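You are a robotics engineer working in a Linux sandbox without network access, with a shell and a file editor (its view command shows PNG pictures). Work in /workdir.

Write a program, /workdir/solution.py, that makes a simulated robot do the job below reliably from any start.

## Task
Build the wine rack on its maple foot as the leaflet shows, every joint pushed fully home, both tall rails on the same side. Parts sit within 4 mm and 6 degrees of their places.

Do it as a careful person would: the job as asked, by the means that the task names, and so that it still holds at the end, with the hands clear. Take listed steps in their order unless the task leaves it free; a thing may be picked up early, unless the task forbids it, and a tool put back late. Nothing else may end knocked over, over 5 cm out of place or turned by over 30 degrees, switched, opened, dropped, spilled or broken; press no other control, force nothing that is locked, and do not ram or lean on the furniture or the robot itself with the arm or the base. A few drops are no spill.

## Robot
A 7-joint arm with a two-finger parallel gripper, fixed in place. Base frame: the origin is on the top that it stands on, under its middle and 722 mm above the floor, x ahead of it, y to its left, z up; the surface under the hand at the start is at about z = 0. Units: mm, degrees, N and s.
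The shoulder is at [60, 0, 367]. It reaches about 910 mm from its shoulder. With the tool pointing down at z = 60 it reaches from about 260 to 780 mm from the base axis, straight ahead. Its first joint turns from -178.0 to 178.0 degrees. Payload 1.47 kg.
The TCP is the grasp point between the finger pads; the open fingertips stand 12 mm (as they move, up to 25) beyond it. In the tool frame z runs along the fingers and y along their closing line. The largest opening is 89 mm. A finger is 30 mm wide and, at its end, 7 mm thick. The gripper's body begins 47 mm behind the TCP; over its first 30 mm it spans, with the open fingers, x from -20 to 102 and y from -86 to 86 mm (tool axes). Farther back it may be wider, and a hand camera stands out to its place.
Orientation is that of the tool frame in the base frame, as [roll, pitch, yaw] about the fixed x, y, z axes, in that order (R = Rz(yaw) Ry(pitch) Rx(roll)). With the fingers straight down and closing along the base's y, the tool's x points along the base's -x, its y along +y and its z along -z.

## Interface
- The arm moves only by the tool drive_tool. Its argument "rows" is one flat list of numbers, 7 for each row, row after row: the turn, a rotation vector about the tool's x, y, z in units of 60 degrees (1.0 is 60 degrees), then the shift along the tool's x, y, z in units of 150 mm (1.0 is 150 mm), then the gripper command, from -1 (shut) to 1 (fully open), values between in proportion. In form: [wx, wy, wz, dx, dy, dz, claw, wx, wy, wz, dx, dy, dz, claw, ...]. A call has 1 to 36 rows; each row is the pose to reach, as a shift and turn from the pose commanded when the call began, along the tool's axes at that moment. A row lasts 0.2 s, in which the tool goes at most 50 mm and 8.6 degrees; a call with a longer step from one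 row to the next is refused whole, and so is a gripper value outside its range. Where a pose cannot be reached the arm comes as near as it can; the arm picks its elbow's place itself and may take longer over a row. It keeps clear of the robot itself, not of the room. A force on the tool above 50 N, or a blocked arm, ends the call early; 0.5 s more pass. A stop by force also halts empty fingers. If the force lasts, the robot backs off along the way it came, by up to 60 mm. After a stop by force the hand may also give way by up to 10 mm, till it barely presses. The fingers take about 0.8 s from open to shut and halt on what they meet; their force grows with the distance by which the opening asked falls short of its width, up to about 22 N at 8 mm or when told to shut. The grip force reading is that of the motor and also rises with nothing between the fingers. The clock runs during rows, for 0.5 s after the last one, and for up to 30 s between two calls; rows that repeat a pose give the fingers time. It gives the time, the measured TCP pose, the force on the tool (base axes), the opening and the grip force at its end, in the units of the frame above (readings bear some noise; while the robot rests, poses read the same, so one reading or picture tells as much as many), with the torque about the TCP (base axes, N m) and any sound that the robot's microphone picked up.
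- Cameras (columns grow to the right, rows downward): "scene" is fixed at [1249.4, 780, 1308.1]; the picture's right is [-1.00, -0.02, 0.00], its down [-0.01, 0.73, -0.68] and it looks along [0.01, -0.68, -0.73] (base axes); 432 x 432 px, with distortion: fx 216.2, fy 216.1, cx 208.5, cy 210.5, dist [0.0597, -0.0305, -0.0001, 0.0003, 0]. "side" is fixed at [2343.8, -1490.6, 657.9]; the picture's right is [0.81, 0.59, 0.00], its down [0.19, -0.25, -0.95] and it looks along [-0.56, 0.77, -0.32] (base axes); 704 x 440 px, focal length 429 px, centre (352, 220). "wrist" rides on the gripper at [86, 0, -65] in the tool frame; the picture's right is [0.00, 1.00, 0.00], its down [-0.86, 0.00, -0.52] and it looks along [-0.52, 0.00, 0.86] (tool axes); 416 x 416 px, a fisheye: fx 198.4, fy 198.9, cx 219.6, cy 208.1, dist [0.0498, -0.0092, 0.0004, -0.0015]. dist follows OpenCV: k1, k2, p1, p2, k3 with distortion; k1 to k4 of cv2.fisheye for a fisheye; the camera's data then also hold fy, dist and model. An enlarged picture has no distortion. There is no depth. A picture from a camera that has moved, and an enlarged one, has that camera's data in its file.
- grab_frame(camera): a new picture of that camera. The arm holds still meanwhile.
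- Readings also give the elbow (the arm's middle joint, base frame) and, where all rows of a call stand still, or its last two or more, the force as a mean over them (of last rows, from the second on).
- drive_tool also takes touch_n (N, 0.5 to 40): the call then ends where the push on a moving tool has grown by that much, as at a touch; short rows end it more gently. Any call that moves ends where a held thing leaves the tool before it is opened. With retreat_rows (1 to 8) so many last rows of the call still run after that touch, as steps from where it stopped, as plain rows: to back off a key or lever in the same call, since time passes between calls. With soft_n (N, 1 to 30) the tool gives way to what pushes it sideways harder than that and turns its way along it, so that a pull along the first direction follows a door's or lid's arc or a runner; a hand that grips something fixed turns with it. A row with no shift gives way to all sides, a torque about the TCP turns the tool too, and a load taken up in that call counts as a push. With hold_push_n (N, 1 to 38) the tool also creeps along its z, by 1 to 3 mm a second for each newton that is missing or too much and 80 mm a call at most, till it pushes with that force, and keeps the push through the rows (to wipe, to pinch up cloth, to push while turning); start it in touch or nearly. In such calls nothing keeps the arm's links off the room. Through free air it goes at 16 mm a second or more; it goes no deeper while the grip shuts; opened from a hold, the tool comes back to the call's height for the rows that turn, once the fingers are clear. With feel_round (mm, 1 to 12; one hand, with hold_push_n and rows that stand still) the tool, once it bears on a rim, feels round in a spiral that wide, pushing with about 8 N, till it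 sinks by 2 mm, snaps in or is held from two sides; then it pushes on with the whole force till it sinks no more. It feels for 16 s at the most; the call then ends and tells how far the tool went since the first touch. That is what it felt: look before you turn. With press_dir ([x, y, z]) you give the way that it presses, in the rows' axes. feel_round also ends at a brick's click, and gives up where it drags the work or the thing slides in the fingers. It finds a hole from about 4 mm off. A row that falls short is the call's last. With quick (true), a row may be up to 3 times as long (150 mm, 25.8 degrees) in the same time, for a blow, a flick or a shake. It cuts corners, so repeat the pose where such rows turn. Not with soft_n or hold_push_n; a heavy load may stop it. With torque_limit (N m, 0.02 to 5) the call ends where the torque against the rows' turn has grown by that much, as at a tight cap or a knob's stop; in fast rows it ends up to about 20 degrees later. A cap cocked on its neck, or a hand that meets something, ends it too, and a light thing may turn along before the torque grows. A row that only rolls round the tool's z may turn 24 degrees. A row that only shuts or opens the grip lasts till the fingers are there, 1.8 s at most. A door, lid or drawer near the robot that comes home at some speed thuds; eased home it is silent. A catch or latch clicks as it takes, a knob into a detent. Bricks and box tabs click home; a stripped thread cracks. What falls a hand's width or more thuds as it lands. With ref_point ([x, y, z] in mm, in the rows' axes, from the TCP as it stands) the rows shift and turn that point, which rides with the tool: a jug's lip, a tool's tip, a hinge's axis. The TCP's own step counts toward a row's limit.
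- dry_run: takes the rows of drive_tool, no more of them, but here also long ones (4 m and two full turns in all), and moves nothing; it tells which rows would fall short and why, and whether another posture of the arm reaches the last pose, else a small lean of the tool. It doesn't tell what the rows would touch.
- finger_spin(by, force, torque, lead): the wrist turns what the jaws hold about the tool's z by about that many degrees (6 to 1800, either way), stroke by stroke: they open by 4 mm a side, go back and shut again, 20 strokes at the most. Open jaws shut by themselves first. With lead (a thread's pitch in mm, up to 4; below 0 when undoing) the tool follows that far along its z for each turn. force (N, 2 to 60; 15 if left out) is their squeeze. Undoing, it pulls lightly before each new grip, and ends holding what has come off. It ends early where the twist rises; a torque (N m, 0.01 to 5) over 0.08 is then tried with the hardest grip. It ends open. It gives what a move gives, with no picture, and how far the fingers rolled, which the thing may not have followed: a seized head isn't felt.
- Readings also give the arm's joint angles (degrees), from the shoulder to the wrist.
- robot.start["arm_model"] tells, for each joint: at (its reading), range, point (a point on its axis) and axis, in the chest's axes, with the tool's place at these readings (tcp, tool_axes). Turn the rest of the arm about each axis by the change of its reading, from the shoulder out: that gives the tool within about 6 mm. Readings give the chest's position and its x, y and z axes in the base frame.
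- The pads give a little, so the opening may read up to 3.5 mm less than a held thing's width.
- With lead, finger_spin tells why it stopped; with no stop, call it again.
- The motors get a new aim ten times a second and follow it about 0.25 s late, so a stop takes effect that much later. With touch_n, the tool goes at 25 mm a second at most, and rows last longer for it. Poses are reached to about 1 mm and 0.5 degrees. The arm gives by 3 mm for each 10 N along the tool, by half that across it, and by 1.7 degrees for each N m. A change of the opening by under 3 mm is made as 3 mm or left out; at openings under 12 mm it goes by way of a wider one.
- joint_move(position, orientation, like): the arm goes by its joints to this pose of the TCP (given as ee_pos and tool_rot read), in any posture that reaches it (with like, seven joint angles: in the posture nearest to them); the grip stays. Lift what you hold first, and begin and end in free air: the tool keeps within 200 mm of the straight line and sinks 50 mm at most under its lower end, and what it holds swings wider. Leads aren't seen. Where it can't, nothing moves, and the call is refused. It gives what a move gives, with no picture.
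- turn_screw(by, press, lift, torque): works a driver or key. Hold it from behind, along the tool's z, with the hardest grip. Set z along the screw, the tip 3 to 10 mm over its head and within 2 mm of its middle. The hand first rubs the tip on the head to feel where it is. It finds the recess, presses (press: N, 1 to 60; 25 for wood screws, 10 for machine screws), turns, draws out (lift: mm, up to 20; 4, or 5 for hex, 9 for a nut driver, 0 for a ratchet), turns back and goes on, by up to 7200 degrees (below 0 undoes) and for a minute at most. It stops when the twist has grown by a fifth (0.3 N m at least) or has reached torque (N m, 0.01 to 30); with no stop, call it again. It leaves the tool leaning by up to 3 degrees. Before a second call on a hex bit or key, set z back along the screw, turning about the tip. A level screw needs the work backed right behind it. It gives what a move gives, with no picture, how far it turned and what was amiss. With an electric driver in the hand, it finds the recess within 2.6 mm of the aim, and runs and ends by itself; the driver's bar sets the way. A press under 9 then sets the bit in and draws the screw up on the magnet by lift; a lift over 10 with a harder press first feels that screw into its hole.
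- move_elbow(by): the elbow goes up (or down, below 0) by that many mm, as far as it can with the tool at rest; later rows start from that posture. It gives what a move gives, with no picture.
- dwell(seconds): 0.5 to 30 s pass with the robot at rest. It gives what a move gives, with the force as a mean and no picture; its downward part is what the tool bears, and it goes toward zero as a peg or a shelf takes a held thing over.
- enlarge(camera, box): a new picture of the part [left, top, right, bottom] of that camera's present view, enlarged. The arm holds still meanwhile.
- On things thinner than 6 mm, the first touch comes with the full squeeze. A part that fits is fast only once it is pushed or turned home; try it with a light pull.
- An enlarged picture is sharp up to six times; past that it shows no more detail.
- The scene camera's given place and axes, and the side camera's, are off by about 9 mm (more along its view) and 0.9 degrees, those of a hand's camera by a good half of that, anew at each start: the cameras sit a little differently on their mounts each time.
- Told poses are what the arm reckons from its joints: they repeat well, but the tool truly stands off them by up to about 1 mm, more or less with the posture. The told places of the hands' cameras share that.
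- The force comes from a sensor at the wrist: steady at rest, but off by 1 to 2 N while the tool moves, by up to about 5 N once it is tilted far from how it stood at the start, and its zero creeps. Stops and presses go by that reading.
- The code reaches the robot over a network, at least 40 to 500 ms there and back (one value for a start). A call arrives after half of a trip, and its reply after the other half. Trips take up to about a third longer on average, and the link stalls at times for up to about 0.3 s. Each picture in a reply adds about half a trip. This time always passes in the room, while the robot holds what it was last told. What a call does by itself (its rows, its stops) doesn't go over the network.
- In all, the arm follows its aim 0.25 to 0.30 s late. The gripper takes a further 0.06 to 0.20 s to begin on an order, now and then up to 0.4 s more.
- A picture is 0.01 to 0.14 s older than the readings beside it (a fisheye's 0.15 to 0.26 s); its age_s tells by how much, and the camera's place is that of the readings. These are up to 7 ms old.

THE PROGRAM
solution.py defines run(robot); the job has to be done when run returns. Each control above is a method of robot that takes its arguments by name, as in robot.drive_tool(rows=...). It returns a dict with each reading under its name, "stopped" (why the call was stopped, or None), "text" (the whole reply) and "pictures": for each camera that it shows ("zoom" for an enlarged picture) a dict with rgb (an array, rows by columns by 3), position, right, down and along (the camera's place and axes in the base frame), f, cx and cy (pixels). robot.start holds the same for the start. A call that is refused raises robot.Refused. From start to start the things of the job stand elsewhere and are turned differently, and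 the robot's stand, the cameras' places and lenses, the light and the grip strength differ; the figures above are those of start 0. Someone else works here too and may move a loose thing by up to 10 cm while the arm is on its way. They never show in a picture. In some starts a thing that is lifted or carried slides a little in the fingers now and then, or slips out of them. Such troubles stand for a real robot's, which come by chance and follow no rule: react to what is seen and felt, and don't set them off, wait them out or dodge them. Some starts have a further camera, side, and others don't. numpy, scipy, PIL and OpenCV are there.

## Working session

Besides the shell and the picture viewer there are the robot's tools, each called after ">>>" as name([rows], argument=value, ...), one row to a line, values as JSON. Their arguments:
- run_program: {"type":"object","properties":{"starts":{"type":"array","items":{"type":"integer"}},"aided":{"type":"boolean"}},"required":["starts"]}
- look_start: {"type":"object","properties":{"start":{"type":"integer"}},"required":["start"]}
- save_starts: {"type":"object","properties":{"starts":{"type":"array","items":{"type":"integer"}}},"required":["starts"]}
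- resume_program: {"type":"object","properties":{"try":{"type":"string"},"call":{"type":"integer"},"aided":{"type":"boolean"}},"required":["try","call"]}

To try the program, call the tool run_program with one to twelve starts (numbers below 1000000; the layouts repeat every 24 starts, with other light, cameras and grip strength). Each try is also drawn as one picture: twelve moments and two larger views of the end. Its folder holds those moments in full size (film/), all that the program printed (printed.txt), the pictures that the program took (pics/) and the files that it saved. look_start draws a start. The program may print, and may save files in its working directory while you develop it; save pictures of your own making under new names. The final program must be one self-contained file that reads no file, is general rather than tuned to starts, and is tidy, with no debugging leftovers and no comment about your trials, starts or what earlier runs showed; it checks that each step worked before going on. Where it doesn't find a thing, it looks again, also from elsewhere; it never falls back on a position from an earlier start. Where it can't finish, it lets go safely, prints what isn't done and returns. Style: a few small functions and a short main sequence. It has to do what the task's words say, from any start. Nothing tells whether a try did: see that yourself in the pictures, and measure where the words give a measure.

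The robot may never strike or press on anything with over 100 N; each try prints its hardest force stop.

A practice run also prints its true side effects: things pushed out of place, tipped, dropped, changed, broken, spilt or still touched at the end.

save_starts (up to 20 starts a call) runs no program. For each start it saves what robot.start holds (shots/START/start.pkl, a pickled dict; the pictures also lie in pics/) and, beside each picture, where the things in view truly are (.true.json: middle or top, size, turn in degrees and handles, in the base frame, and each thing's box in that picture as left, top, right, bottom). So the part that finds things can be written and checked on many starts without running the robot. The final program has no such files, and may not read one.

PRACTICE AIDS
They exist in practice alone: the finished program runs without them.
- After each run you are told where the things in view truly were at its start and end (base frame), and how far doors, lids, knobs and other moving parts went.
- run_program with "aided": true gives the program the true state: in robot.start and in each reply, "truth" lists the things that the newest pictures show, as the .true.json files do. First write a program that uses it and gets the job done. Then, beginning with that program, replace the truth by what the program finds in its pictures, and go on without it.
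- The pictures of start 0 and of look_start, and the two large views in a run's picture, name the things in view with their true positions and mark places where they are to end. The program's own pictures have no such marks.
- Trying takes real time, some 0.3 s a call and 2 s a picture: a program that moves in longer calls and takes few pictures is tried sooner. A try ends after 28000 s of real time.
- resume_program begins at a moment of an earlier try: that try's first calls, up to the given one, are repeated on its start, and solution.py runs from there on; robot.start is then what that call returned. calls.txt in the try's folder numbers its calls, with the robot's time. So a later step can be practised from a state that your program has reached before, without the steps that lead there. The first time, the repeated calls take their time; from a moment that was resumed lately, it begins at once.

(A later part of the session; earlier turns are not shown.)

```bash
cd /workdir; cat dev/p2_shapes.py dev/p3_vision.py
```

```text
# ---------------------------------------------------------------- the parts
# A part's origin is the middle of its underside, x runs along it and z is up.
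# An edge is a set of rows: point, tangent, and the normals of the two faces that meet there.

def spaced(a, b, gap=3.0):
    count = max(1, round(length(b - a) / gap))
    return a + np.outer((np.arange(count) + 0.5) / count, b - a)


def edge_rows(points, tangent, face, other):
    return np.stack(np.broadcast_arrays(points, tangent, face, other), 1)


def moved_edges(pose, edges):
    turned = edges @ pose[:3, :3].T
    turned[:, 0] += pose[:3, 3]
    return turned


def slab_edges(profile, thickness):
    """The edges of a board that is cut to a profile in x and z."""
    corners = np.array([[x, 0, z] for x, z in profile], float)
    runs = unit(np.diff(corners, axis=0))
    faces, half, rows = np.cross(runs, Y), Y * thickness / 2, []
    for i, (run, face) in enumerate(zip(runs, faces)):
        rows += [edge_rows(spaced(corners[i], corners[i + 1]) + side * half, run, face, side * Y) for side in (-1, 1)]
        if i and faces[i - 1] @ face < 0.85:
            rows.append(edge_rows(spaced(corners[i] - 0.8 * half, corners[i] + 0.8 * half, 1.5), Y, faces[i - 1], face))
    return np.concatenate(rows)


def radials(gap):
    angles = np.radians(np.arange(0, 360, gap))
    return np.c_[np.cos(angles), np.sin(angles), 0 * angles]


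def rim_edges(centre, radius, face, wall):
    """A level circle between a flat face and a round wall, whose normal is given as outward and upward."""
    out = radials(7.5 if radius > 8 else 15)
    return edge_rows(centre + radius * out, np.cross(Z, out), face, out * wall[0] + Z * wall[1])


def lathe_surface(*profiles):
    """Points and normals, ring by ring, of a part that is turned to profiles of radius and height."""
    rings = []
    for corners in map(np.array, profiles):
        for a, b in zip(corners, corners[1:]):
            inward, up = unit(b - a)
            rings += [[radius * radials(6) + z * Z, up * radials(6) - inward * Z] for radius, z in spaced(a, b)]
    return np.swapaxes(rings, 0, 1)


def rail_edges(height, half, depth):
    radius = (half ** 2 + depth ** 2) / (2 * depth)
    angles = np.linspace(-1, 1, 13) * np.arcsin(half / radius)
    top = [(x + radius * np.sin(a), height - depth + radius * (1 - np.cos(a))) for x in (-84.6, 0, 84.6) for a in angles]
    end = [(144.7, height), (152.7, height - 8.5), (152.7, 3)]
    return slab_edges([*((-x, z) for x, z in end[::-1]), *top, *end], 12)


def bar_edges():
    lands = ((-110, -66.5), (-53.5, 53.5), (66.5, 110))
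    tops = np.concatenate([slab_edges([(a, 25.9), (a, 26), (b, 26), (b, 25.9)], 24) for a, b in lands])
    return np.concatenate([tops[tops[:, 0, 2] == 26]] + [rim_edges([x, 0, 26], 5.5, Z, (0, 1)) for x in (-93, 93)])


class Shape:
    """Edges to see a part by, boxes to keep clear of, and for a turned part its round surface."""

    def __init__(self, name, edges, boxes, surface=None):
        self.name, self.edges, self.boxes, self.surface = name, edges, boxes, surface
        self.skin, self.turned = skin(boxes, 8), surface is not None
        self.height, self.radius = self.skin[:, 2].max(), self.skin[:, 1].max()

    def outline(self, eye):
        """Points, tangents and outward directions of the edges and contours that the eye sees, in the part's frame."""
        facing = np.einsum("nij,nj->ni", self.edges[:, 2:], unit(eye - self.edges[:, 0]))
        edges = self.edges[(facing.max(1) > 0.12) & ((facing.min(1) > 0.1) | (facing.min(1) < 0.02))]
        rows = [np.stack([edges[:, 0], edges[:, 1], unit(edges[:, 2] + edges[:, 3])])]
        if self.turned:
            front = np.pad((self.surface[1] * (eye - self.surface[0])).sum(2) > 0, ((1, 1), (0, 0)), "edge")
            within = front[2:] & front[:-2] & (np.roll(front, 1, 1) & np.roll(front, -1, 1))[1:-1]
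            points, normals = self.surface[:, front[1:-1] & ~within]
            rows.append([points, unit(np.cross(normals, eye - points)), normals])
        return np.concatenate(rows, 1)


RAIL_X, POST_X, BAR_Y, STOREY = 60, 93, 130, 121
TALL = Shape("tall rail", rail_edges(66.6, 16, 14.6), [box((-153, 153), (-6, 6), (0, 66.6))])
LOW = Shape("low rail", rail_edges(47, 31.7, 13.7), [box((-153, 153), (-6, 6), (0, 47))])
RUNNER = Shape("runner", bar_edges(), [box((-110, 110), (-12, 12), (0, 26))])
FOOT = Shape("foot", np.concatenate([moved_edges(frame(y * Y), RUNNER.edges) for y in (-BAR_Y, BAR_Y)]),
             [box((-110, 110), (y - 12, y + 12), (0, 26)) for y in (-BAR_Y, BAR_Y)] + [box((-25, 25), (-118, 118), (0, 14))])
POST = Shape("post", np.concatenate([rim_edges(16 * Z, 9.9, -Z, (1, 0)), rim_edges(111 * Z, 9.9, Z, (1, 0)),
                                     rim_edges(150 * Z, 3.2, Z, (0.83, 0.55))]),
             [box((-11.3, 11.3), (-11.3, 11.3), (16, 111)), box((-5, 5), (-5, 5), (0, 150))],
             lathe_surface([(9.8, 16), (11.3, 63.5), (9.8, 111)], [(4.9, 122), (4.9, 146)]))
FINIAL = Shape("finial", rim_edges(0 * Z, 12, -Z, (1, 0)), [box((-12, 12), (-12, 12), (0, 30))],
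               lathe_surface([(12, 0)] + [(12 * np.cos(a), 14 + 16 * np.sin(a)) for a in np.radians(range(0, 90, 8))]))


class Part:
    def __init__(self, shape, pose):
        self.shape, self.pose, self.fitted = shape, pose, False

    @property
    def boxes(self):
        return moved_boxes(self.pose, self.shape.boxes)

    @property
    def middle(self):
        return apply(self.pose, Z * self.shape.height / 2)

    @property
    def upright(self):
        return self.pose[2, 2] > 0.9


# ---------------------------------------------------------------- seeing

CELL, SWELL = 2.5, 0.25


class View:
    """A picture with its lens, the camera's pose, and the boxes that block its sight."""

    def __init__(self, picture, camera, blockers):
        self.image = cv2.GaussianBlur(picture["rgb"].astype(np.float32), (0, 0), 0.7)
        self.camera, self.blockers = camera, blockers
        self.focal = np.array([picture["f"], picture.get("fy", picture["f"])])
        self.centre = np.array([picture["cx"], picture["cy"]]) - 0.5
        self.fisheye = picture["dist"] if picture.get("model") == "fisheye" else None

    def project(self, points, camera=None):
        camera = self.camera if camera is None else camera
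        local = (points - camera[:3, 3]) @ camera[:3, :3]
        if self.fisheye is None:
            scale = 1 / np.maximum(local[..., 2], 1e-3)
        else:
            radius = np.maximum(np.hypot(local[..., 0], local[..., 1]), 1e-6)
            angle = np.minimum(np.arctan2(radius, local[..., 2]), 1.6)
            scale = angle * np.polyval([*self.fisheye[::-1], 1], angle ** 2) / radius
        return local[..., :2] * scale[..., None] * self.focal + self.centre

    def shows(self, points, others=()):
        eye, pixels = self.camera[:3, 3], self.project(points)
        seen = ((pixels > 3) & (pixels < np.array(self.image.shape[1::-1]) - 4)).all(-1)
        seen &= unit(points - eye) @ self.camera[:3, 2] > 0.48
        seen[seen] = ~hidden(eye, points[seen], [*self.blockers, *others])
        return seen

    def covers(self, grid, others=()):
        """What it shows of a grid, judged at every third point."""
        coarse = self.shows(grid[1::3, 1::3], others).astype(np.uint8)
        return cv2.resize(coarse, grid.shape[1::-1], interpolation=cv2.INTER_NEAREST)

    def sample(self, pixels):
        grid = pixels.astype(np.float32)
        return cv2.remap(self.image, grid[..., 0], grid[..., 1], cv2.INTER_LINEAR)


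def told_pose(picture):
    pose = frame(picture["position"])
    pose[:3, :3] = Rotation.from_matrix(np.transpose([picture["right"], picture["down"], picture["along"]])).as_matrix()
    return pose


class Eye:
    """The hand's camera; mount is how it truly sits, relative to its told place on the tool."""

    def __init__(self, hand):
        self.hand, self.mount, self.fixtures = hand, np.eye(4), []
        picture = hand.robot.start["pictures"]["wrist"]
        self.place = inverse(hand.pose) @ told_pose(picture)
        self.lens = self.view(picture)

    def view(self, picture):
        tool, blockers = self.hand.pose, finger_boxes(round(self.hand.width)) + PALM[:2]
        return View(picture, tool @ self.place @ self.mount, moved_boxes(tool, blockers) + self.fixtures)

    def wide(self):
        self.hand.rest()
        return self.view(self.hand.robot.grab_frame(camera="wrist")["pictures"]["wrist"])

    def close(self, points):
        """An enlarged picture round the points."""
        pixels = self.lens.project(np.asarray(points), self.hand.pose @ self.place @ self.mount).clip(0, 416)
        low, high = pixels.min(0), pixels.max(0)
        half = np.clip((high - low).max() / 2 + 8, 35, 130)
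        centre = np.clip((low + high) / 2, half, 416 - half)
        window = [int(v) for v in (*(centre - half), *(centre + half))]
        return self.view(self.hand.robot.enlarge(camera="wrist", box=window)["pictures"]["zoom"])


def match_edges(view, points, tangents, reach):
    """For each model point the best edge across it: pixel, normal, pixels per mm, and whether there is one."""
    pixels = view.project(points)
    along = unit(view.project(points + 0.1 * tangents) - pixels)
    normal = along[:, ::-1] * [1, -1]
    across = unit(np.cross(tangents, points - view.camera[:3, 3]))
    scale = length(view.project(points + across) - pixels, axis=1)
    window = np.maximum(reach * scale, 2.0)[:, None]
    offsets = np.arange(-np.ceil(window.max()) - 2, np.ceil(window.max()) + 2.1, 0.5)
    line = pixels[:, None] + offsets[:, None] * normal[:, None]
    colours = sum(view.sample(line + k * along[:, None]) for k in (-2, -1, 0, 1, 2)) / 5
    slope = length(colours[:, 4:] - colours[:, :-4], axis=2) / 2 / np.sqrt((colours[:, 2:-2].mean(2) + 20) / 120)
    offsets = offsets[2:-2]
    peak = (slope[:, 1:-1] >= slope[:, :-2]) & (slope[:, 1:-1] > slope[:, 2:])
    nearness = np.clip(1 - 0.7 * (offsets[1:-1] / window) ** 2, 0, 1) * (np.abs(offsets[1:-1]) <= window)
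    merit = peak * np.sqrt(slope[:, 1:-1]) * nearness
    rows, best = np.arange(len(points)), merit.argmax(1) + 1
    left, top, right = (slope[rows, best + k] for k in (-1, 0, 1))
    offset = offsets[best] + 0.25 * (left - right) / np.minimum(left - 2 * top + right, -1e-6)
    found = (merit.max(1) > 0) & (top > 2.5)
    return pixels + np.where(found, offset, 0)[:, None] * normal, normal, scale, found


def refine(shape, pose, views, slack, reaches=(5, 3, 2, 1, 1), others=(), pivot=0 * Z, debug=None):
    """Fits a part to the edges in the views. slack is how far each coordinate of its pose is in doubt, turning about
    pivot; a seventh unknown is how much stouter it looks. Gives the pose and the share of its edges that are in place."""
    prior, step = np.array([*slack, SWELL], float), np.zeros(7)
    free, centred, back = np.flatnonzero(prior), pose @ frame(pivot), frame(-np.asarray(pivot))

    def misses(trial):
        part = centred @ nudge(trial[:6]) @ back
        return np.concatenate([((view.project(apply(part, points + trial[6] * out)) - pixels) * normal).sum(1) / size
                               for view, points, out, pixels, normal, size, _ in matches])

    for reach in reaches:
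        matches = []
        for view in views:
            outline = shape.outline(apply(inverse(pose), view.camera[:3, 3]))
            points, tangents, out = outline[:, view.shows(apply(pose, outline[0]), others)]
            if len(points) > 3:
                found = match_edges(view, apply(pose, points + step[6] * out), tangents @ pose[:3, :3].T, reach)
                matches.append((view, points, out, *found))
        if not matches:
            return pose, 0.0
        scale, found = (np.concatenate([match[k] for match in matches]) for k in (5, 6))
        spread, miss = np.maximum(0.3 * reach, 0.6 / scale), misses(step)
        slopes = np.transpose([(misses(step + 0.01 * np.eye(7)[k]) - miss) / 0.01 for k in free])
        for _ in range(4):
            weight = found / (1 + (miss / spread) ** 2) ** 2 / spread ** 2 / 4
            change = np.linalg.solve(slopes.T * weight @ slopes + np.diag(prior[free] ** -2),
                                     -slopes.T @ (weight * miss) - step[free] * prior[free] ** -2)
            step[free] += change
            miss = miss + slopes @ change
        pose = centred @ nudge(step[:6]) @ back
    good = found & (np.abs(miss) < np.maximum(0.6, 1.2 / scale))
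    if debug is not None: debug.update(matches=matches, miss=miss, good=good, pose=pose, found=found, swell=step[6])  # DEBUG
    return pose, float(good.sum() / (len(good) + 3))


def level_grid(area, height, border=0):
    """Points at one height over an area, which is a box, and over a border of so many cells round it."""
    middle, half = area
    x, y = np.meshgrid(*(CELL * np.arange(-n, n + 1) for n in (half[:2] / CELL).astype(int) + border))
    return apply(middle, np.dstack([x, y, np.full_like(x, height - middle[2, 3])]))


def edge_field(view, grid):
    """The directions of the edges in a view, laid onto a level grid as doubled angles, and what it shows of it."""
    image, seen = cv2.GaussianBlur(view.sample(view.project(grid)), (0, 0), 0.6), view.covers(grid)
    gx, gy = (cv2.Sobel(image, cv2.CV_32F, k, 1 - k) / 8 for k in (1, 0))
    xx, yy, xy = (gx * gx).sum(2), (gy * gy).sum(2), (gx * gy).sum(2)
    field = np.dstack([xx - yy, 2 * xy]) / (xx + yy + 0.6 * (image.mean(2) + 20))[..., None]
    return cv2.GaussianBlur(field * seen[..., None], (0, 0), 0.7), seen


def peaks(score, count, apart):
    """Rows and columns of the highest scores."""
    score, found = score.astype(np.float32), []
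    for _ in range(count):
        found.append(np.unravel_index(score.argmax(), score.shape))
        cv2.circle(score, (int(found[-1][1]), int(found[-1][0])), apart, -1, -1)
    return found


def by_edges(shape, views, area, base, count):
    """Upright poses on a level base at which the shape's top edges fit the views best, with their scores."""
    edges, yaws = shape.edges[shape.edges[:, 0, 2] > shape.height - 0.2], np.arange(0, 180, 2.0)
    pad = int(length(edges[:, 0, :2], axis=1).max() / CELL) + 2
    grid = level_grid(area, base + shape.height, pad)
    fields, seen = zip(*(edge_field(view, grid) for view in views))
    field, scores = (sum(fields) / np.maximum(sum(seen), 1)[..., None]).astype(np.float32), []
    for yaw in yaws:
        turned = moved_edges(frame(yaw=yaw), edges)
        cells = np.round(turned[:, 0, :2] / CELL).astype(int) + pad
        angle = 2 * np.arctan2(turned[:, 1, 1], turned[:, 1, 0])
        stencil = np.zeros((2 * pad + 1, 2 * pad + 1, 2), np.float32)
        np.add.at(stencil, (cells[:, 1], cells[:, 0]), -np.c_[np.cos(angle), np.sin(angle)] / len(edges))
        scores.append(cv2.matchTemplate(field, stencil, cv2.TM_CCORR))
    score, yaw = np.max(scores, 0), yaws[np.argmax(scores, 0)] + heading(area[0][:3, 0])
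    return [(frame([*grid[row + pad, column + pad, :2], base], yaw[row, column]), float(score[row, column]))
            for row, column in peaks(score, count, 3)]


def by_colour(views, ground, heights, hue, others, count):
    """Places on the ground above which all views show a colour, given as a range of green over red."""
    votes, seen = 0, 0
    for view, height in product(views, heights):
        points = ground + Z * height
        colour, shown = view.sample(view.project(points)) + 1, view.covers(points, others)
        ratio = colour[..., 1] / colour[..., 0]
        votes, seen = votes + shown * (hue[0] < ratio) * (ratio < hue[1]), seen + shown
    share = votes / (seen + 0.5 * len(heights))
    score = cv2.GaussianBlur(share, (0, 0), 2) - 0.4 * cv2.GaussianBlur(share, (0, 0), 8)
    return [ground[cell] for cell in peaks(score, count, 8) if score[cell] > 0.35]
```

```bash
cd /workdir; cat dev/p4_bench.py dev/p5_survey.py
```

```text
# ---------------------------------------------------------------- the bench, and getting about over it

BOARD_TOP = 12
BOARD = box((-130, 190), (-400, 400), (-BOARD_TOP, 0))  # these five are in the frame of the foot
SHELF_EDGE = (-335, 0, 688)
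HOLDERS = [box((-97, 157), (351, 385), (0, 18))] + [box((x - 11, x + 11), (y - 15, y + 15), (0, 10))
                                                    for x, y in product((-50, 110), (-195, -251, -307, -363))]
BEHIND_BOARD = moved_boxes(frame([-162, 0, -BOARD_TOP], pitch=-27),  # where the leaflet may lean
                           [box((-250, 0), (-340, 130), (0, 300)), box((-250, -45), (130, 230), (0, 320))])
UNSEEN = Shape("unseen things", FOOT.edges, [box((-130, 190), (-400, 400), (0, 165))])
TABLE = box((-1500, 1500), (-1500, 1500), (-50, 0))


def detours(arm, pose):
    """Poses above and round a pose, some of them leaning towards the robot or away from it."""
    tangent = unit(np.cross(Z, pose[:3, 3] - arm.shoulder))
    yield backed(pose, 60)
    for i, (x, y, z, lean) in enumerate(np.random.default_rng(0).uniform([-1, -1, 0, -1], 1, (70, 4))):
        leaning = nudge([0, 0, 0, *tangent * lean * 25]) @ shifted(pose, -pose[:3, 3])
        yield shifted(leaning, pose[:3, 3] + (60 + 3 * i) * np.array([x, y, 1.2 * z]))


class Bench:
    """The robot, and what it knows of the things in front of it."""

    def __init__(self, robot):
        self.hand = Hand(robot)
        self.eye = Eye(self.hand)
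        self.foot, self.site, self.parts, self.fixtures = None, None, [], STAND + [TABLE]
        self.held, self.hold, self.in_hand, self.swings = None, None, None, SWINGS
        self.slots, self.parked = [], []

    def set_site(self, foot):
        self.foot, self.site = Part(FOOT, foot), foot
        self.foot.fitted = True
        self.parts = [self.foot, Part(UNSEEN, foot)]
        self.eye.fixtures = moved_boxes(foot, [BOARD] + HOLDERS)
        self.fixtures = STAND + [TABLE] + self.eye.fixtures + moved_boxes(foot, BEHIND_BOARD)
        self.hand.arm.shelf = foot @ frame(SHELF_EDGE)

    def floor(self, at):
        """The height of the board or the table at places."""
        return BOARD_TOP * (np.abs(apply(inverse(self.site @ BOARD[0]), at)) < BOARD[1])[..., :2].all(-1)

    def others(self, *skipped):
        return [b for part in self.parts if part not in (self.held, *skipped) and part.shape is not UNSEEN for b in part.boxes]

    def obstacles(self, *skipped):
        return self.fixtures + [b for part in self.parts if part not in (self.held, *skipped) for b in part.boxes]

    @property
    def rack(self):
        return [part for part in self.parts if part.fitted]

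    def loose(self, *shapes):
        return [part for part in self.parts if part.shape in shapes and not part.fitted]

    def leg_is_clear(self, start, end, ends, width):
        """Whether the hand and its load stay clear on a move by the joints, more widely away from the route's ends."""
        points = np.r_[BODY_SKIN, finger_skin(round(width))]
        if self.held:
            points = np.r_[points, apply(self.in_hand, self.held.shape.skin)]
        obstacles, span = self.obstacles(), np.abs(end - start)
        for share in np.linspace(1, 0, int(span.max() / 3) + 3, endpoint=False) if span.any() else [1]:
            joints = start + share * (end - start)
            tool = self.hand.arm.chain(joints)[2]
            margin = min(22, 2 + 0.15 * length(ends - tool[:3, 3], axis=1).min())
            if not clear(apply(tool, points), obstacles, margin) or self.hand.arm.elbow_room(joints) < 40:
                return False
        return True

    def route(self, start, end, width):
        """Postures that lead from one posture to another: straight there, or the shortest clear way through detours."""
        arm, stops = self.hand.arm, [start, end]
        ends = np.array([arm.chain(joints)[2][:3, 3] for joints in stops])

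        @lru_cache(maxsize=None)
        def passable(a, b):
            return self.leg_is_clear(stops[a], stops[b], ends, width)
        if not passable(1, 1):
            return None
        if passable(0, 1):
            return [end]
        for origin in (start, end):
            for pose, swing in product(detours(arm, arm.chain(origin)[2]), {0, arm.swing_of(origin)}):
                if (joints := arm.posture(pose, swing)) is not None and self.leg_is_clear(joints, joints, ends, width):
                    stops.append(joints)
        places = np.array([[*arm.chain(joints)[2][:3, 3], *3 * joints] for joints in stops])
        costs = length(places[:, None] - places, axis=2) + 150
        for _ in range(600):
            before, path = dijkstra(costs, indices=0, return_predecessors=True)[1], [1]
            while path[0] > 0:
                path.insert(0, before[path[0]])
            if path[0] < 0:
                break
            blocked = next((leg for leg in zip(path, path[1:]) if not passable(*leg)), None)
            if not blocked:
                return [stops[i] for i in path[1:]]
            costs[blocked] = np.inf
        return None

    def travel(self, *goals, swings=SWINGS):
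        """Goes to the first of the goals that there is a clear way to, with the elbow up if that can be done."""
        hand = self.hand
        for swing, goal in product(swings, goals):
            end = hand.arm.posture(goal, swing)
            stops = end is not None and self.route(hand.joints, end, hand.width)
            if stops and all(hand.swing(joints) for joints in stops[:-1]) and hand.swing(end, goal):
                return
        raise Trouble("there is no clear way")

    def viewpoints(self, target, distance, turns=(0, 45, -45, 90, -90), pitches=(16, 0, -16, -32)):
        """Tool poses from which the camera has the target in free view."""
        bearing = heading(target - self.hand.arm.shoulder)
        for pitch, turn in product(pitches, turns):
            pose = downward([0, 0, 0], bearing + turn, pitch)
            yield shifted(pose, target - apply(pose, self.eye.place[:3, 3] + distance * unit(np.array([-0.28, 0, 1]))))


def sight_foot(bench, view, area):
    """The foot as a view shows it, with its x away from the robot, and the support for the less certain of its bars."""
    def support(pose):
        return min(refine(RUNNER, pose @ frame(y * Y), [view], np.zeros(6), (1,))[1] for y in (-BAR_Y, BAR_Y))
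    guesses = [pose for lift in (-8, 0, 8) for pose, score in by_edges(FOOT, [view], area, BOARD_TOP + lift, 3) if score > 0.3]
    pose = max((refine(FOOT, pose, [view], [8, 8, 8, 0.5, 0.5, 3])[0] for pose in guesses), key=support, default=area[0])
    return pose @ frame(yaw=180 * ((pose[:3, 3] - bench.hand.arm.shoulder) @ pose[:3, 0] < 0)), support(pose)


def find_foot(bench):
    """Looks round from where the hand is, turning only the wrist."""
    hand, first = bench.hand, bench.hand.joints
    for spin in (0, 80, 160, 240):
        joints = first - np.r_[np.zeros(6), np.sign(first[6]) * spin]
        if spin:
            hand.swing(joints)
        view = bench.eye.wide()
        pose, support = sight_foot(bench, view, around(view.camera[:3, 3], 480))
        log("foot", spin, pose[:3, 3], support)  # DEBUG
        if support > 0.7:
            return frame([*pose[:2, 3], BOARD_TOP], heading(pose[:3, 0]))
    raise Trouble("the foot is not to be seen")


def unfolding(bench, turns):
    """Postures that swing and turn the elbow out from under the shelf, stand the upper arm up and line up the joints."""
    arm, now, front = bench.hand.arm, bench.hand.joints, heading(bench.site[:3, 0])
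    points, axes, tool = arm.chain(now)
    idle = np.linalg.svd(np.c_[np.cross(axes, tool[:3, 3] - points), axes].T)[2][-1]

    def postures(swing, lift, turn):
        swung, bend = now + swing * idle, np.array([0, 0, 0, -1, 0, 1, 0])
        turned = np.r_[np.clip(swung[0] + turn, front - 165, 165), swung[1:]]
        return np.array([now, swung + lift * bend, turned + lift * bend, turned + 15 * bend,
                         [turned[0], 0, front - turned[0], 103, 0, 77, now[6]], [front, 12, 0, 103, 0, 65, 0]])

    def danger(joints):
        tool = arm.chain(joints)[2]
        rooms = (arm.elbow_room(joints), (inverse(arm.shelf) @ tool)[0, 3] / 2 + 20, tool[2, 3] - 235)
        return np.exp(-np.array(rooms) / 10).sum()

    def cost(path):
        dangers = [danger(joints) for a, b in zip(path, path[1:]) for joints in np.linspace(a, b, 6)]
        return sum(dangers) + np.abs(path[2] - now).sum() / 3000
    return min((postures(*way) for way in product((0, 25, -25), (0, 6), turns)), key=cost)[1:]


def unfold(bench):
    hand = bench.hand
    for turns in ((0, 15, -15, 30, -30, 45, 60, 75), (0, 15, -15), (0,)):
        if all(np.abs(joints - hand.joints).max() < 1 or hand.swing(joints) for joints in unfolding(bench, turns)):
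            return
    raise Trouble("the arm cannot unfold")


def calibrate(bench):
    """Finds how the camera sits on the hand, and the foot's exact place, from several views of the foot."""
    guess, eye, sightings = bench.foot.pose, bench.eye, []
    for turn, x, y in ((-80, 40, 0), (0, 0, -60), (80, 60, -20), (0, 60, 40)):
        yaw = heading(guess[:3, 3] - bench.hand.arm.shoulder) + turn
        bench.travel(*(downward(apply(guess, [x + out, y, 205]), yaw) for out in (0, 40, 80)))
        view = eye.wide()
        pose = sight_foot(bench, view, around(guess[:3, 3], 130))[0]
        views = [eye.close(apply(pose, [[-115, y, 26], [115, y, 26]])) for y in (-BAR_Y, BAR_Y)]
        pose, support = refine(FOOT, pose, views, [3, 3, 3, 1, 1, 1], (2, 1, 1))
        log("sighting", between(guess, pose), support)  # DEBUG
        if support > 0.85:
            sightings.append((view.camera, inverse(view.camera) @ pose))
    if len(sightings) < 3:
        raise Trouble("the foot could not be measured")

    def foot(x):
        return guess @ frame([x[6], x[7], 0], x[8])

    def misfit(x):
        gaps = [between(foot(x), camera @ nudge(x[:6]) @ seen) * [1, 1, 1, 2, 2, 4] for camera, seen in sightings]
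        return np.r_[np.ravel(gaps), x[:3] / 20, x[3:6] / 3]
    fit = least_squares(misfit, np.zeros(9))
    log("mount", fit.x[:6], "foot", foot(fit.x)[:3, 3], heading(foot(fit.x)[:3, 0]), "worst", np.abs(fit.fun).max())  # DEBUG
    eye.mount = nudge(fit.x[:6])
    bench.set_site(foot(fit.x))


# ---------------------------------------------------------------- finding the loose parts

KIT = {TALL: 2, LOW: 2, RUNNER: 2, POST: 4, FINIAL: 4}
STATIONS = ((30, -280), (30, -100), (100, 100), (100, 280), (-60, 200), (60, 380), (-120, 330))
SEARCHED = box((-290, 310), (-470, 480), (0, 0))
RED, GLOSSY_RED, WALNUT = (0.0, 0.5), (0.0, 0.7), (0.48, 0.78)


def lying(shape, at, yaw):
    """A turned part on its side, with its middle above a place on the ground and its top towards yaw."""
    return frame(at + Z * shape.radius, yaw, pitch=90) @ frame(-Z * shape.height / 2)


def best_fit(shape, poses, views, others=(), play=0.0):
    """The best of several guesses at a resting part's pose, refined, and its support. play is the doubt in its height."""
    def slack(pose):
        if not shape.turned:
            return [4, 4, play, 0, play / 3, 2]
        return [4, 4, play, 0, 0, 0] if pose[2, 2] > 0.9 else [0.5 + play, 4, 4, 15, 2, 0]
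    return max((refine(shape, pose, views, slack(pose), (7, 5, 3, 2, 1, 1), others, Z * shape.height / 2) for pose in poses),
               key=lambda fit: fit[1])


def finials_in(bench, views, area, others, hue, count, play=0.0):
    """Sightings of finials, upright or lying; near the board's edge they may be on it or off it."""
    ground, sightings = level_grid(area, 0), []
    ground[..., 2] = bench.floor(ground)
    for at in by_colour(views, ground, (13,), hue, others, count):
        spots = [np.r_[at[:2], z] for z in set(bench.floor(skin([around(at, 8)], 16)))]
        poses = [frame(spot) for spot in spots] + [lying(FINIAL, *way) for way in product(spots, range(0, 360, 30))]
        sightings.append((FINIAL, *best_fit(FINIAL, poses, views, others, play)))
    return sightings


def missing(bench, shape):
    return KIT[shape] - sum(part.shape is shape for part in bench.parts)


def admit(bench, sightings, least):
    """Adds the best supported sightings that do not lie inside a known part."""
    for shape, pose, support in sorted(sightings, key=lambda sighting: -sighting[2]):
        core = apply(pose, np.outer([-0.5, -0.25, 0, 0.25, 0.5], X * shape.skin[:, 0].max()) + Z * shape.height * 0.7)
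        if support > least and missing(bench, shape) and clear(core, bench.others(), 2):
            bench.parts.append(Part(shape, pose))
            log("seen", shape.name, between(bench.site, pose), pose[:3, 3], support)  # DEBUG


def identify(bench, views):
    """Finds the parts that are not known yet in the views."""
    area, board = moved_boxes(bench.site, [SEARCHED, BOARD])
    for base in (BOARD_TOP, 0):
        admit(bench, [(shape, *best_fit(shape, [pose], views, bench.others())) for shape in (TALL, LOW, RUNNER)
                      if missing(bench, shape) for pose, _ in by_edges(shape, views, area, base, 5)], 0.62)
    if missing(bench, POST):
        places = by_colour(views, level_grid(board, BOARD_TOP + 2), (70, 95, 120, 140), WALNUT, bench.others(), 6)
        admit(bench, [(POST, *best_fit(POST, [frame(at)], views, bench.others())) for at in places], 0.6)
    admit(bench, finials_in(bench, views, area, bench.others(), RED, 6), 0.5)


def survey(bench):
    """Looks over the board from several sides, and forgets where the loose parts were before."""
    views = []
    for x, y in STATIONS:
        bench.travel(*bench.viewpoints(apply(bench.site, [x, y, 0]), 340))
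        if bench.hand.claw < 1:
            bench.hand.grip(89)
        views.append(bench.eye.wide())
    save(bench, 'survey', views=views)  # DEBUG
    bench.parts = bench.rack
    identify(bench, views)
```

```bash
cd /workdir; cat dev/p6_handling.py dev/p7_work.py dev/p9_debug.py
```

```text
# ---------------------------------------------------------------- planning grips

BACKS, LIFT, LEAN = (55, 35), 22, 16
ENTRY = {RUNNER: 40, POST: 16, FINIAL: 14}  # how far above its seat a part begins to engage
HOVER = {TALL: 85, LOW: 85, RUNNER: 65, POST: 40, FINIAL: 40}
RACK = box((-150, 150), (-175, 175), (0, 200))
FINISHED = Shape("rack", FOOT.edges, [box((-114, 114), (-146, 146), (0, 180)), box((-70, 70), (-157, 157), (0, 192))])

Hold = namedtuple("Hold", "tools grip width")  # tool poses that hold a part alike; the tool in its frame; its width there
Access = namedtuple("Access", "tool opening back swing entry")  # how the hand gets to a part or to the part's goal


class Slot:
    """A place in the rack, given by points on the parts in other slots."""

    def __init__(self, shape, *anchors):
        self.shape, self.anchors, self.part, self.setbacks = shape, anchors, None, 0

    @property
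    def seat(self):
        points = [apply(slot.part.pose, point) for slot, point in self.anchors]
        return frame(np.mean(points, 0), heading(points[-1] - points[0]))


def leaflet(foot):
    """The slots in the order of the leaflet's steps. The tall rails go on the side away from the robot."""
    base = Slot(FOOT)
    base.part = foot
    sides, ends = ((TALL, RAIL_X), (LOW, -RAIL_X)), (-BAR_Y, BAR_Y)
    lower = [Slot(shape, *((base, [x, y, 0]) for y in ends)) for shape, x in sides]
    posts = [Slot(POST, (base, [x, y, 10])) for x in (POST_X, -POST_X) for y in ends]
    runners = [Slot(RUNNER, *((base, [x, y, STOREY]) for x in (-POST_X, POST_X))) for y in ends]
    upper = [Slot(shape, *((runner, [x, 0, 0]) for runner in runners)) for shape, x in sides]
    finials = [Slot(FINIAL, (runner, [x, 0, 26])) for x in (POST_X, -POST_X) for runner in runners]
    return [*lower, *posts, *runners, *upper, *finials]


def entries(shape):
    """Ways into a seat, as poses relative to it. A rail leans, dips one edge into its notches, is brought up
    against their walls and straightens there; the other parts are led in by their chamfers."""
    if shape in ENTRY:
        return [[frame(Z * (ENTRY[shape] + 5))]]

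    def leaning(side, roll, gap, depth):
        return frame([0, side * 6.3, 26], roll=-side * roll) @ frame([0, -side * (6 + gap), -13 - depth])
    stages = [(LEAN, 4, 2), *np.linspace((LEAN, -1, 2), (0, -2, 2.5), 9), (0, -2, 5), (0, 0.3, 8)]
    return [[raised(leaning(side, *stages[0]), 22)] + [leaning(side, *stage) for stage in stages] for side in (1, -1)]


def pinch(x, low, pitch=0, roll=0):
    """The tool in a part's frame: it closes along y at x, with the lowest corner of its pads at the height low."""
    tool = frame(roll=roll) @ downward([0, 0, 0], 0, pitch)
    spot = apply(tool, [-np.clip(pitch / 3, -7, 7), 0, PAD_REACH - 8])
    corners = apply(tool, [[side * PAD_HALF, 0, PAD_REACH] for side in (-1, 1)])
    return shifted(tool, [x - spot[0], -spot[1], low - corners[:, 2].min()])


def side_pinch(radius, low, pitch):
    """A pinch from the side of a turned part, with the pads just short of the ground that the part lies on."""
    tilt = np.radians(abs(pitch))
    return pinch(np.sign(pitch) * (radius - 2.5 - 22 * np.cos(tilt) - 8 * np.sin(tilt)), low, pitch)


def level(grip):
    """The grip as it is once the pads have turned the part square to them."""
    square = frame(roll=np.degrees(np.arcsin(grip[2, 1]))) @ grip
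    return shifted(square, -Y * square[1, 3])


def grips(part):
    """Ways to hold a part, the best first, each with the width that the fingers have to span."""
    shape = part.shape
    if not part.upright:
        return [(side_pinch(shape.radius, 70 if shape is POST else 3.5, pitch), 2 * shape.radius)
                for pitch in (70, 80, 90, -70, -80, -90, 60, -60)]
    if shape is POST:
        return [(pinch(0, 115, pitch), 10) for pitch in (0, -15, 15, -30, 30, -45, 45)]
    if shape is FINIAL:
        return [(pinch(x, low, pitch), 24) for (x, low), pitch in product(
            ((0, 3), (6, 3), (-6, 3), (0, 14.5)), (0, -10, 15, -20, 25, -30, 35, 45))]
    if shape is RUNNER:
        return [(pinch(x, low, pitch), 24) for low, x, pitch in product((4, 14), (0, 25, -25), (0, -15, 15, -30, 30))]
    middles = product((0, 6, -6, 11, -11), (36, 28), ((0, 0), (0, 15), (0, -15), (0, 35), (-42, 35)))
    crests = product((0, 6, -6, 11, -11, 16.5, -16.5, 19, -19), (20, 14), ((42, 0), (-42, 0), (-42, 32)))
    return [(pinch(x, shape.height - deep, pitch, roll), 12 + max(abs(roll) - 10, 0) * 0.6)
            for roll, deep, (x, pitch) in [*middles, *crests]]


def twins(bench, shape, pose, grip):
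    """The tool poses at which a grip holds a part alike, those that turn the wrist least first."""
    bearing = heading(pose[:3, 3] - bench.hand.arm.shoulder)
    tools = [pose @ frame(yaw=yaw) @ grip for yaw in range(0, 360, 15 if shape.turned else 180)]
    return sorted(tools, key=lambda tool: abs(wrap(heading(tool[:3, 1]) + 90 - bearing)) + 500 * abs(tool[2, 1]) * shape.turned)


def firm_holds(bench, part):
    for grip, width in grips(part):
        yield Hold(twins(bench, part.shape, part.pose, grip), level(grip), width)


def tipping_holds(bench, part):
    """Holds with which a lying finial can be stood on the board. The pads reach a little below its base."""
    for pitch in (60, 50, 65):
        grip = side_pinch(FINIAL.radius, -2, pitch)
        yield Hold([part.pose @ grip], grip, 24)


def rough_holds(bench, part):
    """Holds that will do to move a part aside: a rail may be pinched at an end, a lying finial from any side."""
    if part.shape in (TALL, LOW):
        for roll, x, pitch in product((0, 5, -5, 9, -9), (42, -42, 132, -132), (0, 15, 32)):
            grip = pinch(x, part.shape.height - 22, pitch, roll)
            yield Hold(twins(bench, part.shape, part.pose, grip), level(grip), 12)
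    if part.upright or part.shape is not FINIAL:
        yield from firm_holds(bench, part)
        return
    ground = frame(part.middle - Z * FINIAL.radius)
    for low, pitch in product((3, 7), (0, -10, -20, -25, -30, 15, 30)):
        for tool in twins(bench, FINIAL, ground, pinch(0, low, pitch)):
            yield Hold([tool], inverse(part.pose) @ tool, 33)


def room_for(bench, part, width, poses):
    """The widest of some openings with which the hand is free at all the poses, and a swing of the elbow with which
    the arm reaches them; or None."""
    obstacles, arm = bench.obstacles(part), bench.hand.arm

    def free(points, margin):
        return all(clear(apply(pose, points), obstacles, margin) for pose in poses)
    openings = (w for w in round(width) + np.array([16, 10, 6]) if free(finger_skin(w), 2))
    swings = (swing for swing in bench.swings if all(arm.posture(pose, swing) is not None for pose in poses))
    return next(zip(openings, swings), None) if free(BODY_SKIN, 7) else None


def lift_off(tool, back):
    return [raised(tool, LIFT), raised(backed(tool, back - LIFT), LIFT)]


def way_in(bench, part, hold):
    """How the hand can take a part with a hold, or None."""
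    for back, tool in product(BACKS, hold.tools):
        if room := room_for(bench, part, hold.width, [backed(tool, back), tool, *lift_off(tool, back)]):
            return Access(tool, room[0], back, room[1], None)
    return None


def way_out(bench, part, hold, goals, ways):
    """How the hand can bring a part to one of the goals by one of the ways, and leave it there, or None."""
    for goal in goals:
        for back, tool, entry in product(BACKS, twins(bench, part.shape, goal, hold.grip), ways):
            entering = [tool @ inverse(hold.grip) @ pose @ hold.grip for pose in entry[:2]]
            if room := room_for(bench, part, hold.width, [raised(tool, HOVER[part.shape]), backed(tool, back), tool, *entering]):
                return Access(tool, room[0], back, room[1], entry)
    return None


def routes_exist(bench, part, hold, taking, leaving):
    """Whether the hand can get to a part, and from there to the part's goal."""
    laden, posture = copy(bench), bench.hand.arm.posture
    laden.held, laden.in_hand = part, inverse(hold.grip)
    near, lifted = (posture(pose, taking.swing) for pose in (backed(taking.tool, taking.back), lift_off(taking.tool, taking.back)[1]))
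    hover = posture(raised(leaving.tool, HOVER[part.shape]), leaving.swing)
    return bench.route(bench.hand.joints, near, taking.opening) and laden.route(lifted, hover, hold.width)


def plans(bench, part, holds, goals, ways):
    """The holds with which a part can be brought to one of the goals, each with its way in and out."""
    for hold in holds:
        taking = way_in(bench, part, hold)
        leaving = taking and way_out(bench, part, hold, goals, ways)
        if leaving and routes_exist(bench, part, hold, taking, leaving):
            yield part, hold, taking, leaving


def free_spots(bench, part, upright):
    """Poses in which a part can rest on the board, away from the rack and from where it is; the best first."""
    shape, shoulder, spots = part.shape, bench.hand.arm.shoulder, []
    holders = moved_boxes(bench.site, HOLDERS)
    obstacles = bench.others(None if upright == part.upright else part) + moved_boxes(bench.foot.pose, [RACK])
    yaws = (0, 90) if not shape.turned else (0,) if upright else (0, 45, -45, 90, -90)
    for x, y, yaw in product(range(-30, 121, 30), range(-335, 340, 14), yaws):
        at = apply(bench.site, [x, y, 0])
        spot = bench.site @ frame([x, y, 0], yaw) if upright else lying(shape, at, heading(at - shoulder) + yaw)
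        points = apply(spot, shape.skin)
        if bench.floor(points).all() and clear(points, holders, 30 if shape.turned else 5):
            room = clearance(points, obstacles, 60)
            spots += [(abs(length((at - shoulder)[:2]) - 450) / 10 + abs(yaw) / 20 - room, spot)] * int(room > 12)
    return [spot for _, spot in sorted(spots, key=lambda scored: scored[0])[:20]]


def plans_aside(bench, part):
    """Plans that put a part down at a free spot, standing a finial up if that can be done."""
    if part.shape is FINIAL and not part.upright:
        spots = [raised(spot, 5) for spot in free_spots(bench, part, True)]
        yield from plans(bench, part, tipping_holds(bench, part), spots, [[]])
    yield from plans(bench, part, rough_holds(bench, part), free_spots(bench, part, part.upright), [[]])


def plans_to_fit(bench, slot):
    strays = [b for part in bench.loose(*KIT) if part.shape is not slot.shape for b in part.boxes]
    if clear(apply(slot.seat, slot.shape.skin), strays, 1):
        for part in sorted(bench.loose(slot.shape), key=lambda part: length(part.middle - apply(bench.site, 200 * X))):
            yield from plans(bench, part, firm_holds(bench, part), [slot.seat], entries(slot.shape))


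def plans_to_clear(bench, slot):
    """Plans that move a wanted part to a handier place, or else a part that is close to it or to its seat."""
    crowded = moved_boxes(slot.seat, slot.shape.boxes) + [b for part in bench.loose(slot.shape) for b in part.boxes]
    gaps = {part: clearance(apply(part.pose, part.shape.skin), crowded, 90) for part in bench.loose(*KIT)}
    for part in sorted(gaps, key=lambda part: gaps[part] + 20 * sum(length(part.middle - at) < 30 for at in bench.parked)):
        if gaps[part] < 90:
            yield from plans_aside(bench, part)


def plans_ahead(bench, slot):
    """Plans that move those finials away, before the posts go in, which the finished rack would shut in."""
    for part in bench.loose(FINIAL) if slot.shape is POST else ():
        later = copy(bench)
        later.parts = [part, Part(FINISHED, bench.foot.pose)]
        if not any(way_in(later, part, hold) for hold in rough_holds(later, part)):
            yield from plans_aside(bench, part)


# ---------------------------------------------------------------- taking a part and fitting it

SEARCH = ((0, 0), (0, 0), (-2, 0), (2, 0), (0, 2), (0, -2))


def features(part):
    """Groups of points that enlarged pictures of a part should take in."""
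    points = part.shape.skin
    if part.shape.turned or (part.shape is RUNNER and part.fitted):
        return [apply(part.pose, points)]
    along = points[:, int(part.shape is FOOT)]
    return [apply(part.pose, points[side * along > 0.55 * along.max()]) for side in (-1, 1)]


def look_at(bench, *parts):
    bench.hand.rest()
    return [bench.eye.close(points) for part in parts for points in features(part)]


def inspect(bench, part):
    """Measures a loose part from where the hand is. Tells whether it is near to how it was thought to be."""
    shape, before, views, others = part.shape, part.pose, look_at(bench, part), bench.others(part)
    save(bench, "inspect", views=views, part=part)  # DEBUG
    pose, support = best_fit(shape, [before], views, others, play=1.5)
    if shape is FINIAL and (support < 0.8 or not part.upright):
        for _, other, better in finials_in(bench, views, around(part.middle, 30), others, GLOSSY_RED, 1, play=1.5):
            pose, support = (other, better) if better > support + 0.05 else (pose, support)
    log("inspect", shape.name, between(before, pose), support)  # DEBUG
    if support < 0.62:
        raise Trouble(f"a {shape.name} is not where it was")
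    part.pose = pose
    return length(pose[:3, 3] - before[:3, 3]) < 6 and pose[:3, 2] @ before[:3, 2] > 0.985


def check_grip(bench):
    if bench.hand.width < 5:
        part, bench.held = bench.held, None
        bench.parts.remove(part)
        raise Trouble(f"a {part.shape.name} is not in the fingers")


def pull_up(hand, idle):
    """Lifts what the fingers hold with a steady pull, giving way sideways where it sticks. Tells whether it came."""
    start = hand.aim[2, 3]
    for _ in range(70):
        pull, risen = hand.force - idle, hand.pose[2, 3] - start
        log("lifted", hand.width, pull, risen, hand.aim[2, 3] - start, hand.state["time"])  # DEBUG
        if risen > LIFT - 4 and length(pull) < 6:
            return True
        if risen > LIFT + 10:
            break
        hand.move(shifted(hand.aim, (pull + 15 * Z) * [0.15, 0.15, 0.45]), pace=4, rest=2)
    return False


def take(bench, part, hold, taking):
    """Takes a part and lifts it. Tells whether it did, or whether a close look calls for another plan."""
    hand, on_part = bench.hand, inverse(part.pose) @ taking.tool
    hand.grip(taking.opening)
    bench.travel(backed(taking.tool, taking.back), swings=[taking.swing])
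    if not inspect(bench, part):
        return False
    tool = part.pose @ on_part
    hand.move(backed(tool, taking.back - 5))
    if hand.move(tool, touch_n=6):
        hand.move(backed(tool, taking.back))
        raise Trouble(f"the fingers met something on their way to a {part.shape.name}")
    idle = hand.force
    hand.grip(0)
    log("gripped", hand.width, hand.state["finger_force"], hand.force - idle)  # DEBUG
    if not pull_up(hand, idle):
        hand.move(tool, touch_n=6)
        hand.grip(taking.opening)
        hand.move(backed(hand.aim, taking.back))
        raise Trouble(f"a {part.shape.name} is caught where it stands")
    bench.held, bench.in_hand, bench.hold = part, inverse(hold.grip), hold
    hand.move(*lift_off(tool, taking.back), pace=12)
    check_grip(bench)
    return True


def measure_load(bench, views):
    """Finds how the held part sits in the fingers; it may have slid down or turned between the pads."""
    part, flat = bench.held, 0.3 * (not bench.held.shape.turned)
    pivot = apply(inverse(bench.in_hand), [0, 0, PAD_REACH - 10])
    pose, support = refine(part.shape, part.pose, views, [1, 1, 1, 0.2, 0.1, flat], pivot=pivot)
    slid = max((refine(part.shape, raised(part.pose, -drop), views, [2, 1, 3, 0.2, 3, flat], pivot=pivot)
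                for drop in (0, 4, 8, 12)), key=lambda fit: fit[1])
    log("in hand", between(part.pose, pose), support, between(part.pose, slid[0]), slid[1], bench.hand.width)  # DEBUG
    if slid[1] > support + 0.1:
        pose, support = slid
    if support < 0.55:
        raise Trouble(f"a {part.shape.name} does not sit in the fingers as it should")
    part.pose, bench.in_hand = pose, inverse(bench.hand.pose) @ pose


def measure_supports(bench, supports, views):
    """Finds what the held part is to sit on; the rest of the rack goes with that."""
    seen = {}
    for below in supports:
        pose, support = refine(below.shape, below.pose, views, [1.5, 1.5, 0.7, 0.1, 0.1, 0.5], (5, 3, 2, 1, 1),
                               bench.others(below) + bench.held.boxes)
        log("support", below.shape.name, between(below.pose, pose), support)  # DEBUG
        if support > 0.7:
            seen[below] = pose
    if not seen:
        raise Trouble("the rack is not where it was")
    drift = np.mean([pose[:3, 3] - below.pose[:3, 3] for below, pose in seen.items()], 0) * [1, 1, 0]
    for part in bench.rack:
        part.pose = seen.get(part, shifted(part.pose, drift))


def measure(bench, slot):
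    """Measures the held part and its seat in the same pictures. Gives the seat, turned as the part is."""
    check_grip(bench)
    part, supports = bench.held, list({anchor.part: None for anchor, _ in slot.anchors})
    part.pose = bench.hand.pose @ bench.in_hand
    views = look_at(bench, part, *supports)
    save(bench, "measure", views=views, part=part, supports=supports)  # DEBUG
    measure_load(bench, views)
    measure_supports(bench, supports, views)
    turn = wrap(heading(part.pose[:3, 0]) - heading(slot.seat[:3, 0]))
    return slot.seat @ frame(yaw=turn if part.shape.turned else 180 * round(turn / 180))


def lower_into(bench, seat, entry):
    """Lowers the held part into a seat and pushes it home, or draws it out again. Tells whether it is home."""
    hand, grip = bench.hand, inverse(bench.in_hand)
    goal, above = seat @ grip, seat @ entry[0] @ grip
    hand.move(above, pace=15)
    if entry[1:]:
        hand.move(*(seat @ pose @ grip for pose in entry[1:]), touch_n=14)
        log("entered", between(hand.aim, hand.pose), hand.force, str(hand.state["stopped"])[:18])  # DEBUG
    hand.move(raised(goal, -5), touch_n=9)
    gap = hand.pose[2, 3] - goal[2, 3]
    log("down", gap, between(goal, hand.pose), hand.force, hand.width, str(hand.state["stopped"])[:18])  # DEBUG
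    if gap > 2:
        hand.move(raised(hand.aim, above[2, 3] - hand.aim[2, 3]), pace=8)
        return False
    hand.move(raised(goal, -10), touch_n=12)
    log("pushed", hand.pose[2, 3] - goal[2, 3], hand.force)  # DEBUG
    hand.move(goal)
    return True


def insert(bench, slot, leaving):
    hover = raised(leaving.tool, HOVER[slot.shape])
    bench.travel(hover, swings=[leaving.swing])
    for shift in SEARCH:
        seat = measure(bench, slot)
        if lower_into(bench, seat @ frame([*shift, 0]), leaving.entry):
            return
        bench.hand.move(hover, pace=15)
    raise Trouble(f"a {slot.shape.name} does not go in")


def release(bench, leaving):
    hand, part = bench.hand, bench.held
    part.pose, bench.held = hand.pose @ bench.in_hand, None
    hand.grip(leaving.opening)
    hand.move(backed(hand.aim, leaving.back), pace=20)


def verify(bench, slot, part):
    """Looks whether a part sits in its slot. One that stands proud stays loose, to be fitted again."""
    seat = frame(slot.seat[:3, 3], heading(part.pose[:3, 0]))
    views = look_at(bench, part)
    save(bench, "verify", views=views, part=part)  # DEBUG
    slack = [1, 1, 2, 0.5, 1, 0.5 * (not part.shape.turned)]
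    fits = [refine(part.shape, raised(seat, proud), views, slack, others=bench.others(part)) for proud in (0, 5, 10)]
    pose, support = max(fits, key=lambda fit: fit[1] + 0.1 * (fit is fits[0]))
    log("verify", between(seat, pose), support, [fit[1] for fit in fits])  # DEBUG
    if support < 0.6:
        raise Trouble(f"a {part.shape.name} is not in its place")
    if np.abs(apply(pose, part.shape.skin) - apply(seat, part.shape.skin)).max() < 3:
        part.pose, part.fitted, slot.part = seat, True, part
    else:
        part.pose, slot.setbacks = pose, slot.setbacks + 1


def set_down(bench, leaving):
    """Puts the held part down at a free spot, by touch."""
    hand, part = bench.hand, bench.held
    bench.travel(raised(leaving.tool, HOVER[part.shape]), swings=[leaving.swing])
    check_grip(bench)
    hand.move(raised(leaving.tool, 30), pace=15)
    hand.move(raised(leaving.tool, -3), touch_n=4)
    log("set down", between(leaving.tool, hand.pose), hand.force)  # DEBUG
    release(bench, leaving)
    bench.parked.append(part.middle)


def choose(bench, slot):
    """The plan to follow next, and whether it fills the slot. After setbacks it turns to other grips."""
    for planner, bench.swings in product((plans_ahead, plans_to_fit, plans_to_clear), (SWINGS[:1], SWINGS)):
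        if found := list(islice(planner(bench, slot), slot.setbacks // 2 + 1)):
            return found[-1], planner is plans_to_fit
    raise Trouble(f"no {slot.shape.name} is to be had")


def advance(bench, slot):
    """Fits a part into a slot, or else makes room for that."""
    save(bench, "fit")  # DEBUG
    (part, hold, taking, leaving), fitting = choose(bench, slot)
    log("=====" if fitting else "-----", part.shape.name, part.middle, part.upright, between(frame(roll=180), inverse(part.pose) @ taking.tool), *taking[1:4], *leaving[1:4], bench.hand.state["time"])  # DEBUG
    if not take(bench, part, hold, taking):
        return
    if fitting:
        insert(bench, slot, leaving)
        release(bench, leaving)
        verify(bench, slot, part)
    else:
        set_down(bench, leaving)
        survey(bench)


def empty_hand(bench):
    """Puts down what the hand still holds."""
    if bench.held:
        part = bench.held
        leaving = way_out(bench, part, bench.hold._replace(grip=inverse(bench.in_hand)), free_spots(bench, part, part.upright), [[]])
        if not leaving:
            raise Trouble(f"there is no place to put down a {part.shape.name}")
        set_down(bench, leaving)


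def build(bench):
    """Fills the slots in their order. After any trouble it frees the hand and looks at everything anew."""
    in_doubt = True
    while (slot := next((slot for slot in bench.slots if not slot.part), None)) and slot.setbacks < 8 and len(bench.parked) < 12:
        try:
            if in_doubt:
                empty_hand(bench)
                survey(bench)
            in_doubt = False
            advance(bench, slot)
        except Trouble as trouble:
            print("Trying again:", trouble)
            log("TROUBLE", trouble, bench.hand.state["time"], bench.hand.state["stopped"])  # DEBUG
            in_doubt, slot.setbacks = True, slot.setbacks + 1


import pickle as _pk, io as _io  # DEBUG
np.set_printoptions(precision=2, suppress=True, linewidth=220)  # DEBUG
def log(*a):  # DEBUG
    with open("log.txt", "a") as f: print(*[round(x, 2) if isinstance(x, float) else x for x in a], file=f)  # DEBUG
_G = dict(TALL=TALL, LOW=LOW, RUNNER=RUNNER, FOOT=FOOT, POST=POST, FINIAL=FINIAL, UNSEEN=UNSEEN, Part=Part, Slot=Slot, View=View, Hold=Hold, Access=Access)  # DEBUG
class _P(_pk.Pickler):  # DEBUG
    def persistent_id(s, o): return next((k for k, v in _G.items() if v is o), None)  # DEBUG
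class _U(_pk.Unpickler):  # DEBUG
    def persistent_load(s, k): return _G[k]  # DEBUG
_view, _count = Eye.view, [-1]  # DEBUG
def _counted(self, picture):  # DEBUG
    v = _view(self, picture); v.n = _count[0]; _count[0] += 1; v.tool = self.hand.pose; v.told = told_pose(picture); return v  # DEBUG
Eye.view = _counted  # DEBUG
def save(b, tag, **more):  # DEBUG
    if "views" in more: more["views"] = [{**vars(v), "image": None} for v in more["views"]]  # DEBUG
    d = dict(bench={k: v for k, v in vars(b).items() if k not in ("hand", "eye")}, mount=b.eye.mount, place=b.eye.place, aim=b.hand.aim, claw=b.hand.claw, shelf=b.hand.arm.shelf, more=more)  # DEBUG
    with open(f"{b.hand.state['time']:06.1f}_{tag}.pkl", "wb") as f: _P(f).dump(d)  # DEBUG
def load(robot, path):  # DEBUG
    d = _U(open(path, "rb")).load(); robot.start["pictures"] = robot.grab_frame(camera="wrist")["pictures"]; b = Bench(robot)  # DEBUG
    vars(b).update(d["bench"]); b.swings = SWINGS; b.eye.mount, b.eye.place, b.hand.aim, b.hand.claw, b.hand.arm.shelf = d["mount"], d["place"], d["aim"], d["claw"], d["shelf"]  # DEBUG
    b.eye.fixtures = moved_boxes(b.site, [BOARD] + HOLDERS); b.fixtures = STAND + [TABLE] + moved_boxes(b.site, [BOARD] + HOLDERS + BEHIND_BOARD)  # DEBUG
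    return b, d["more"]  # DEBUG
```

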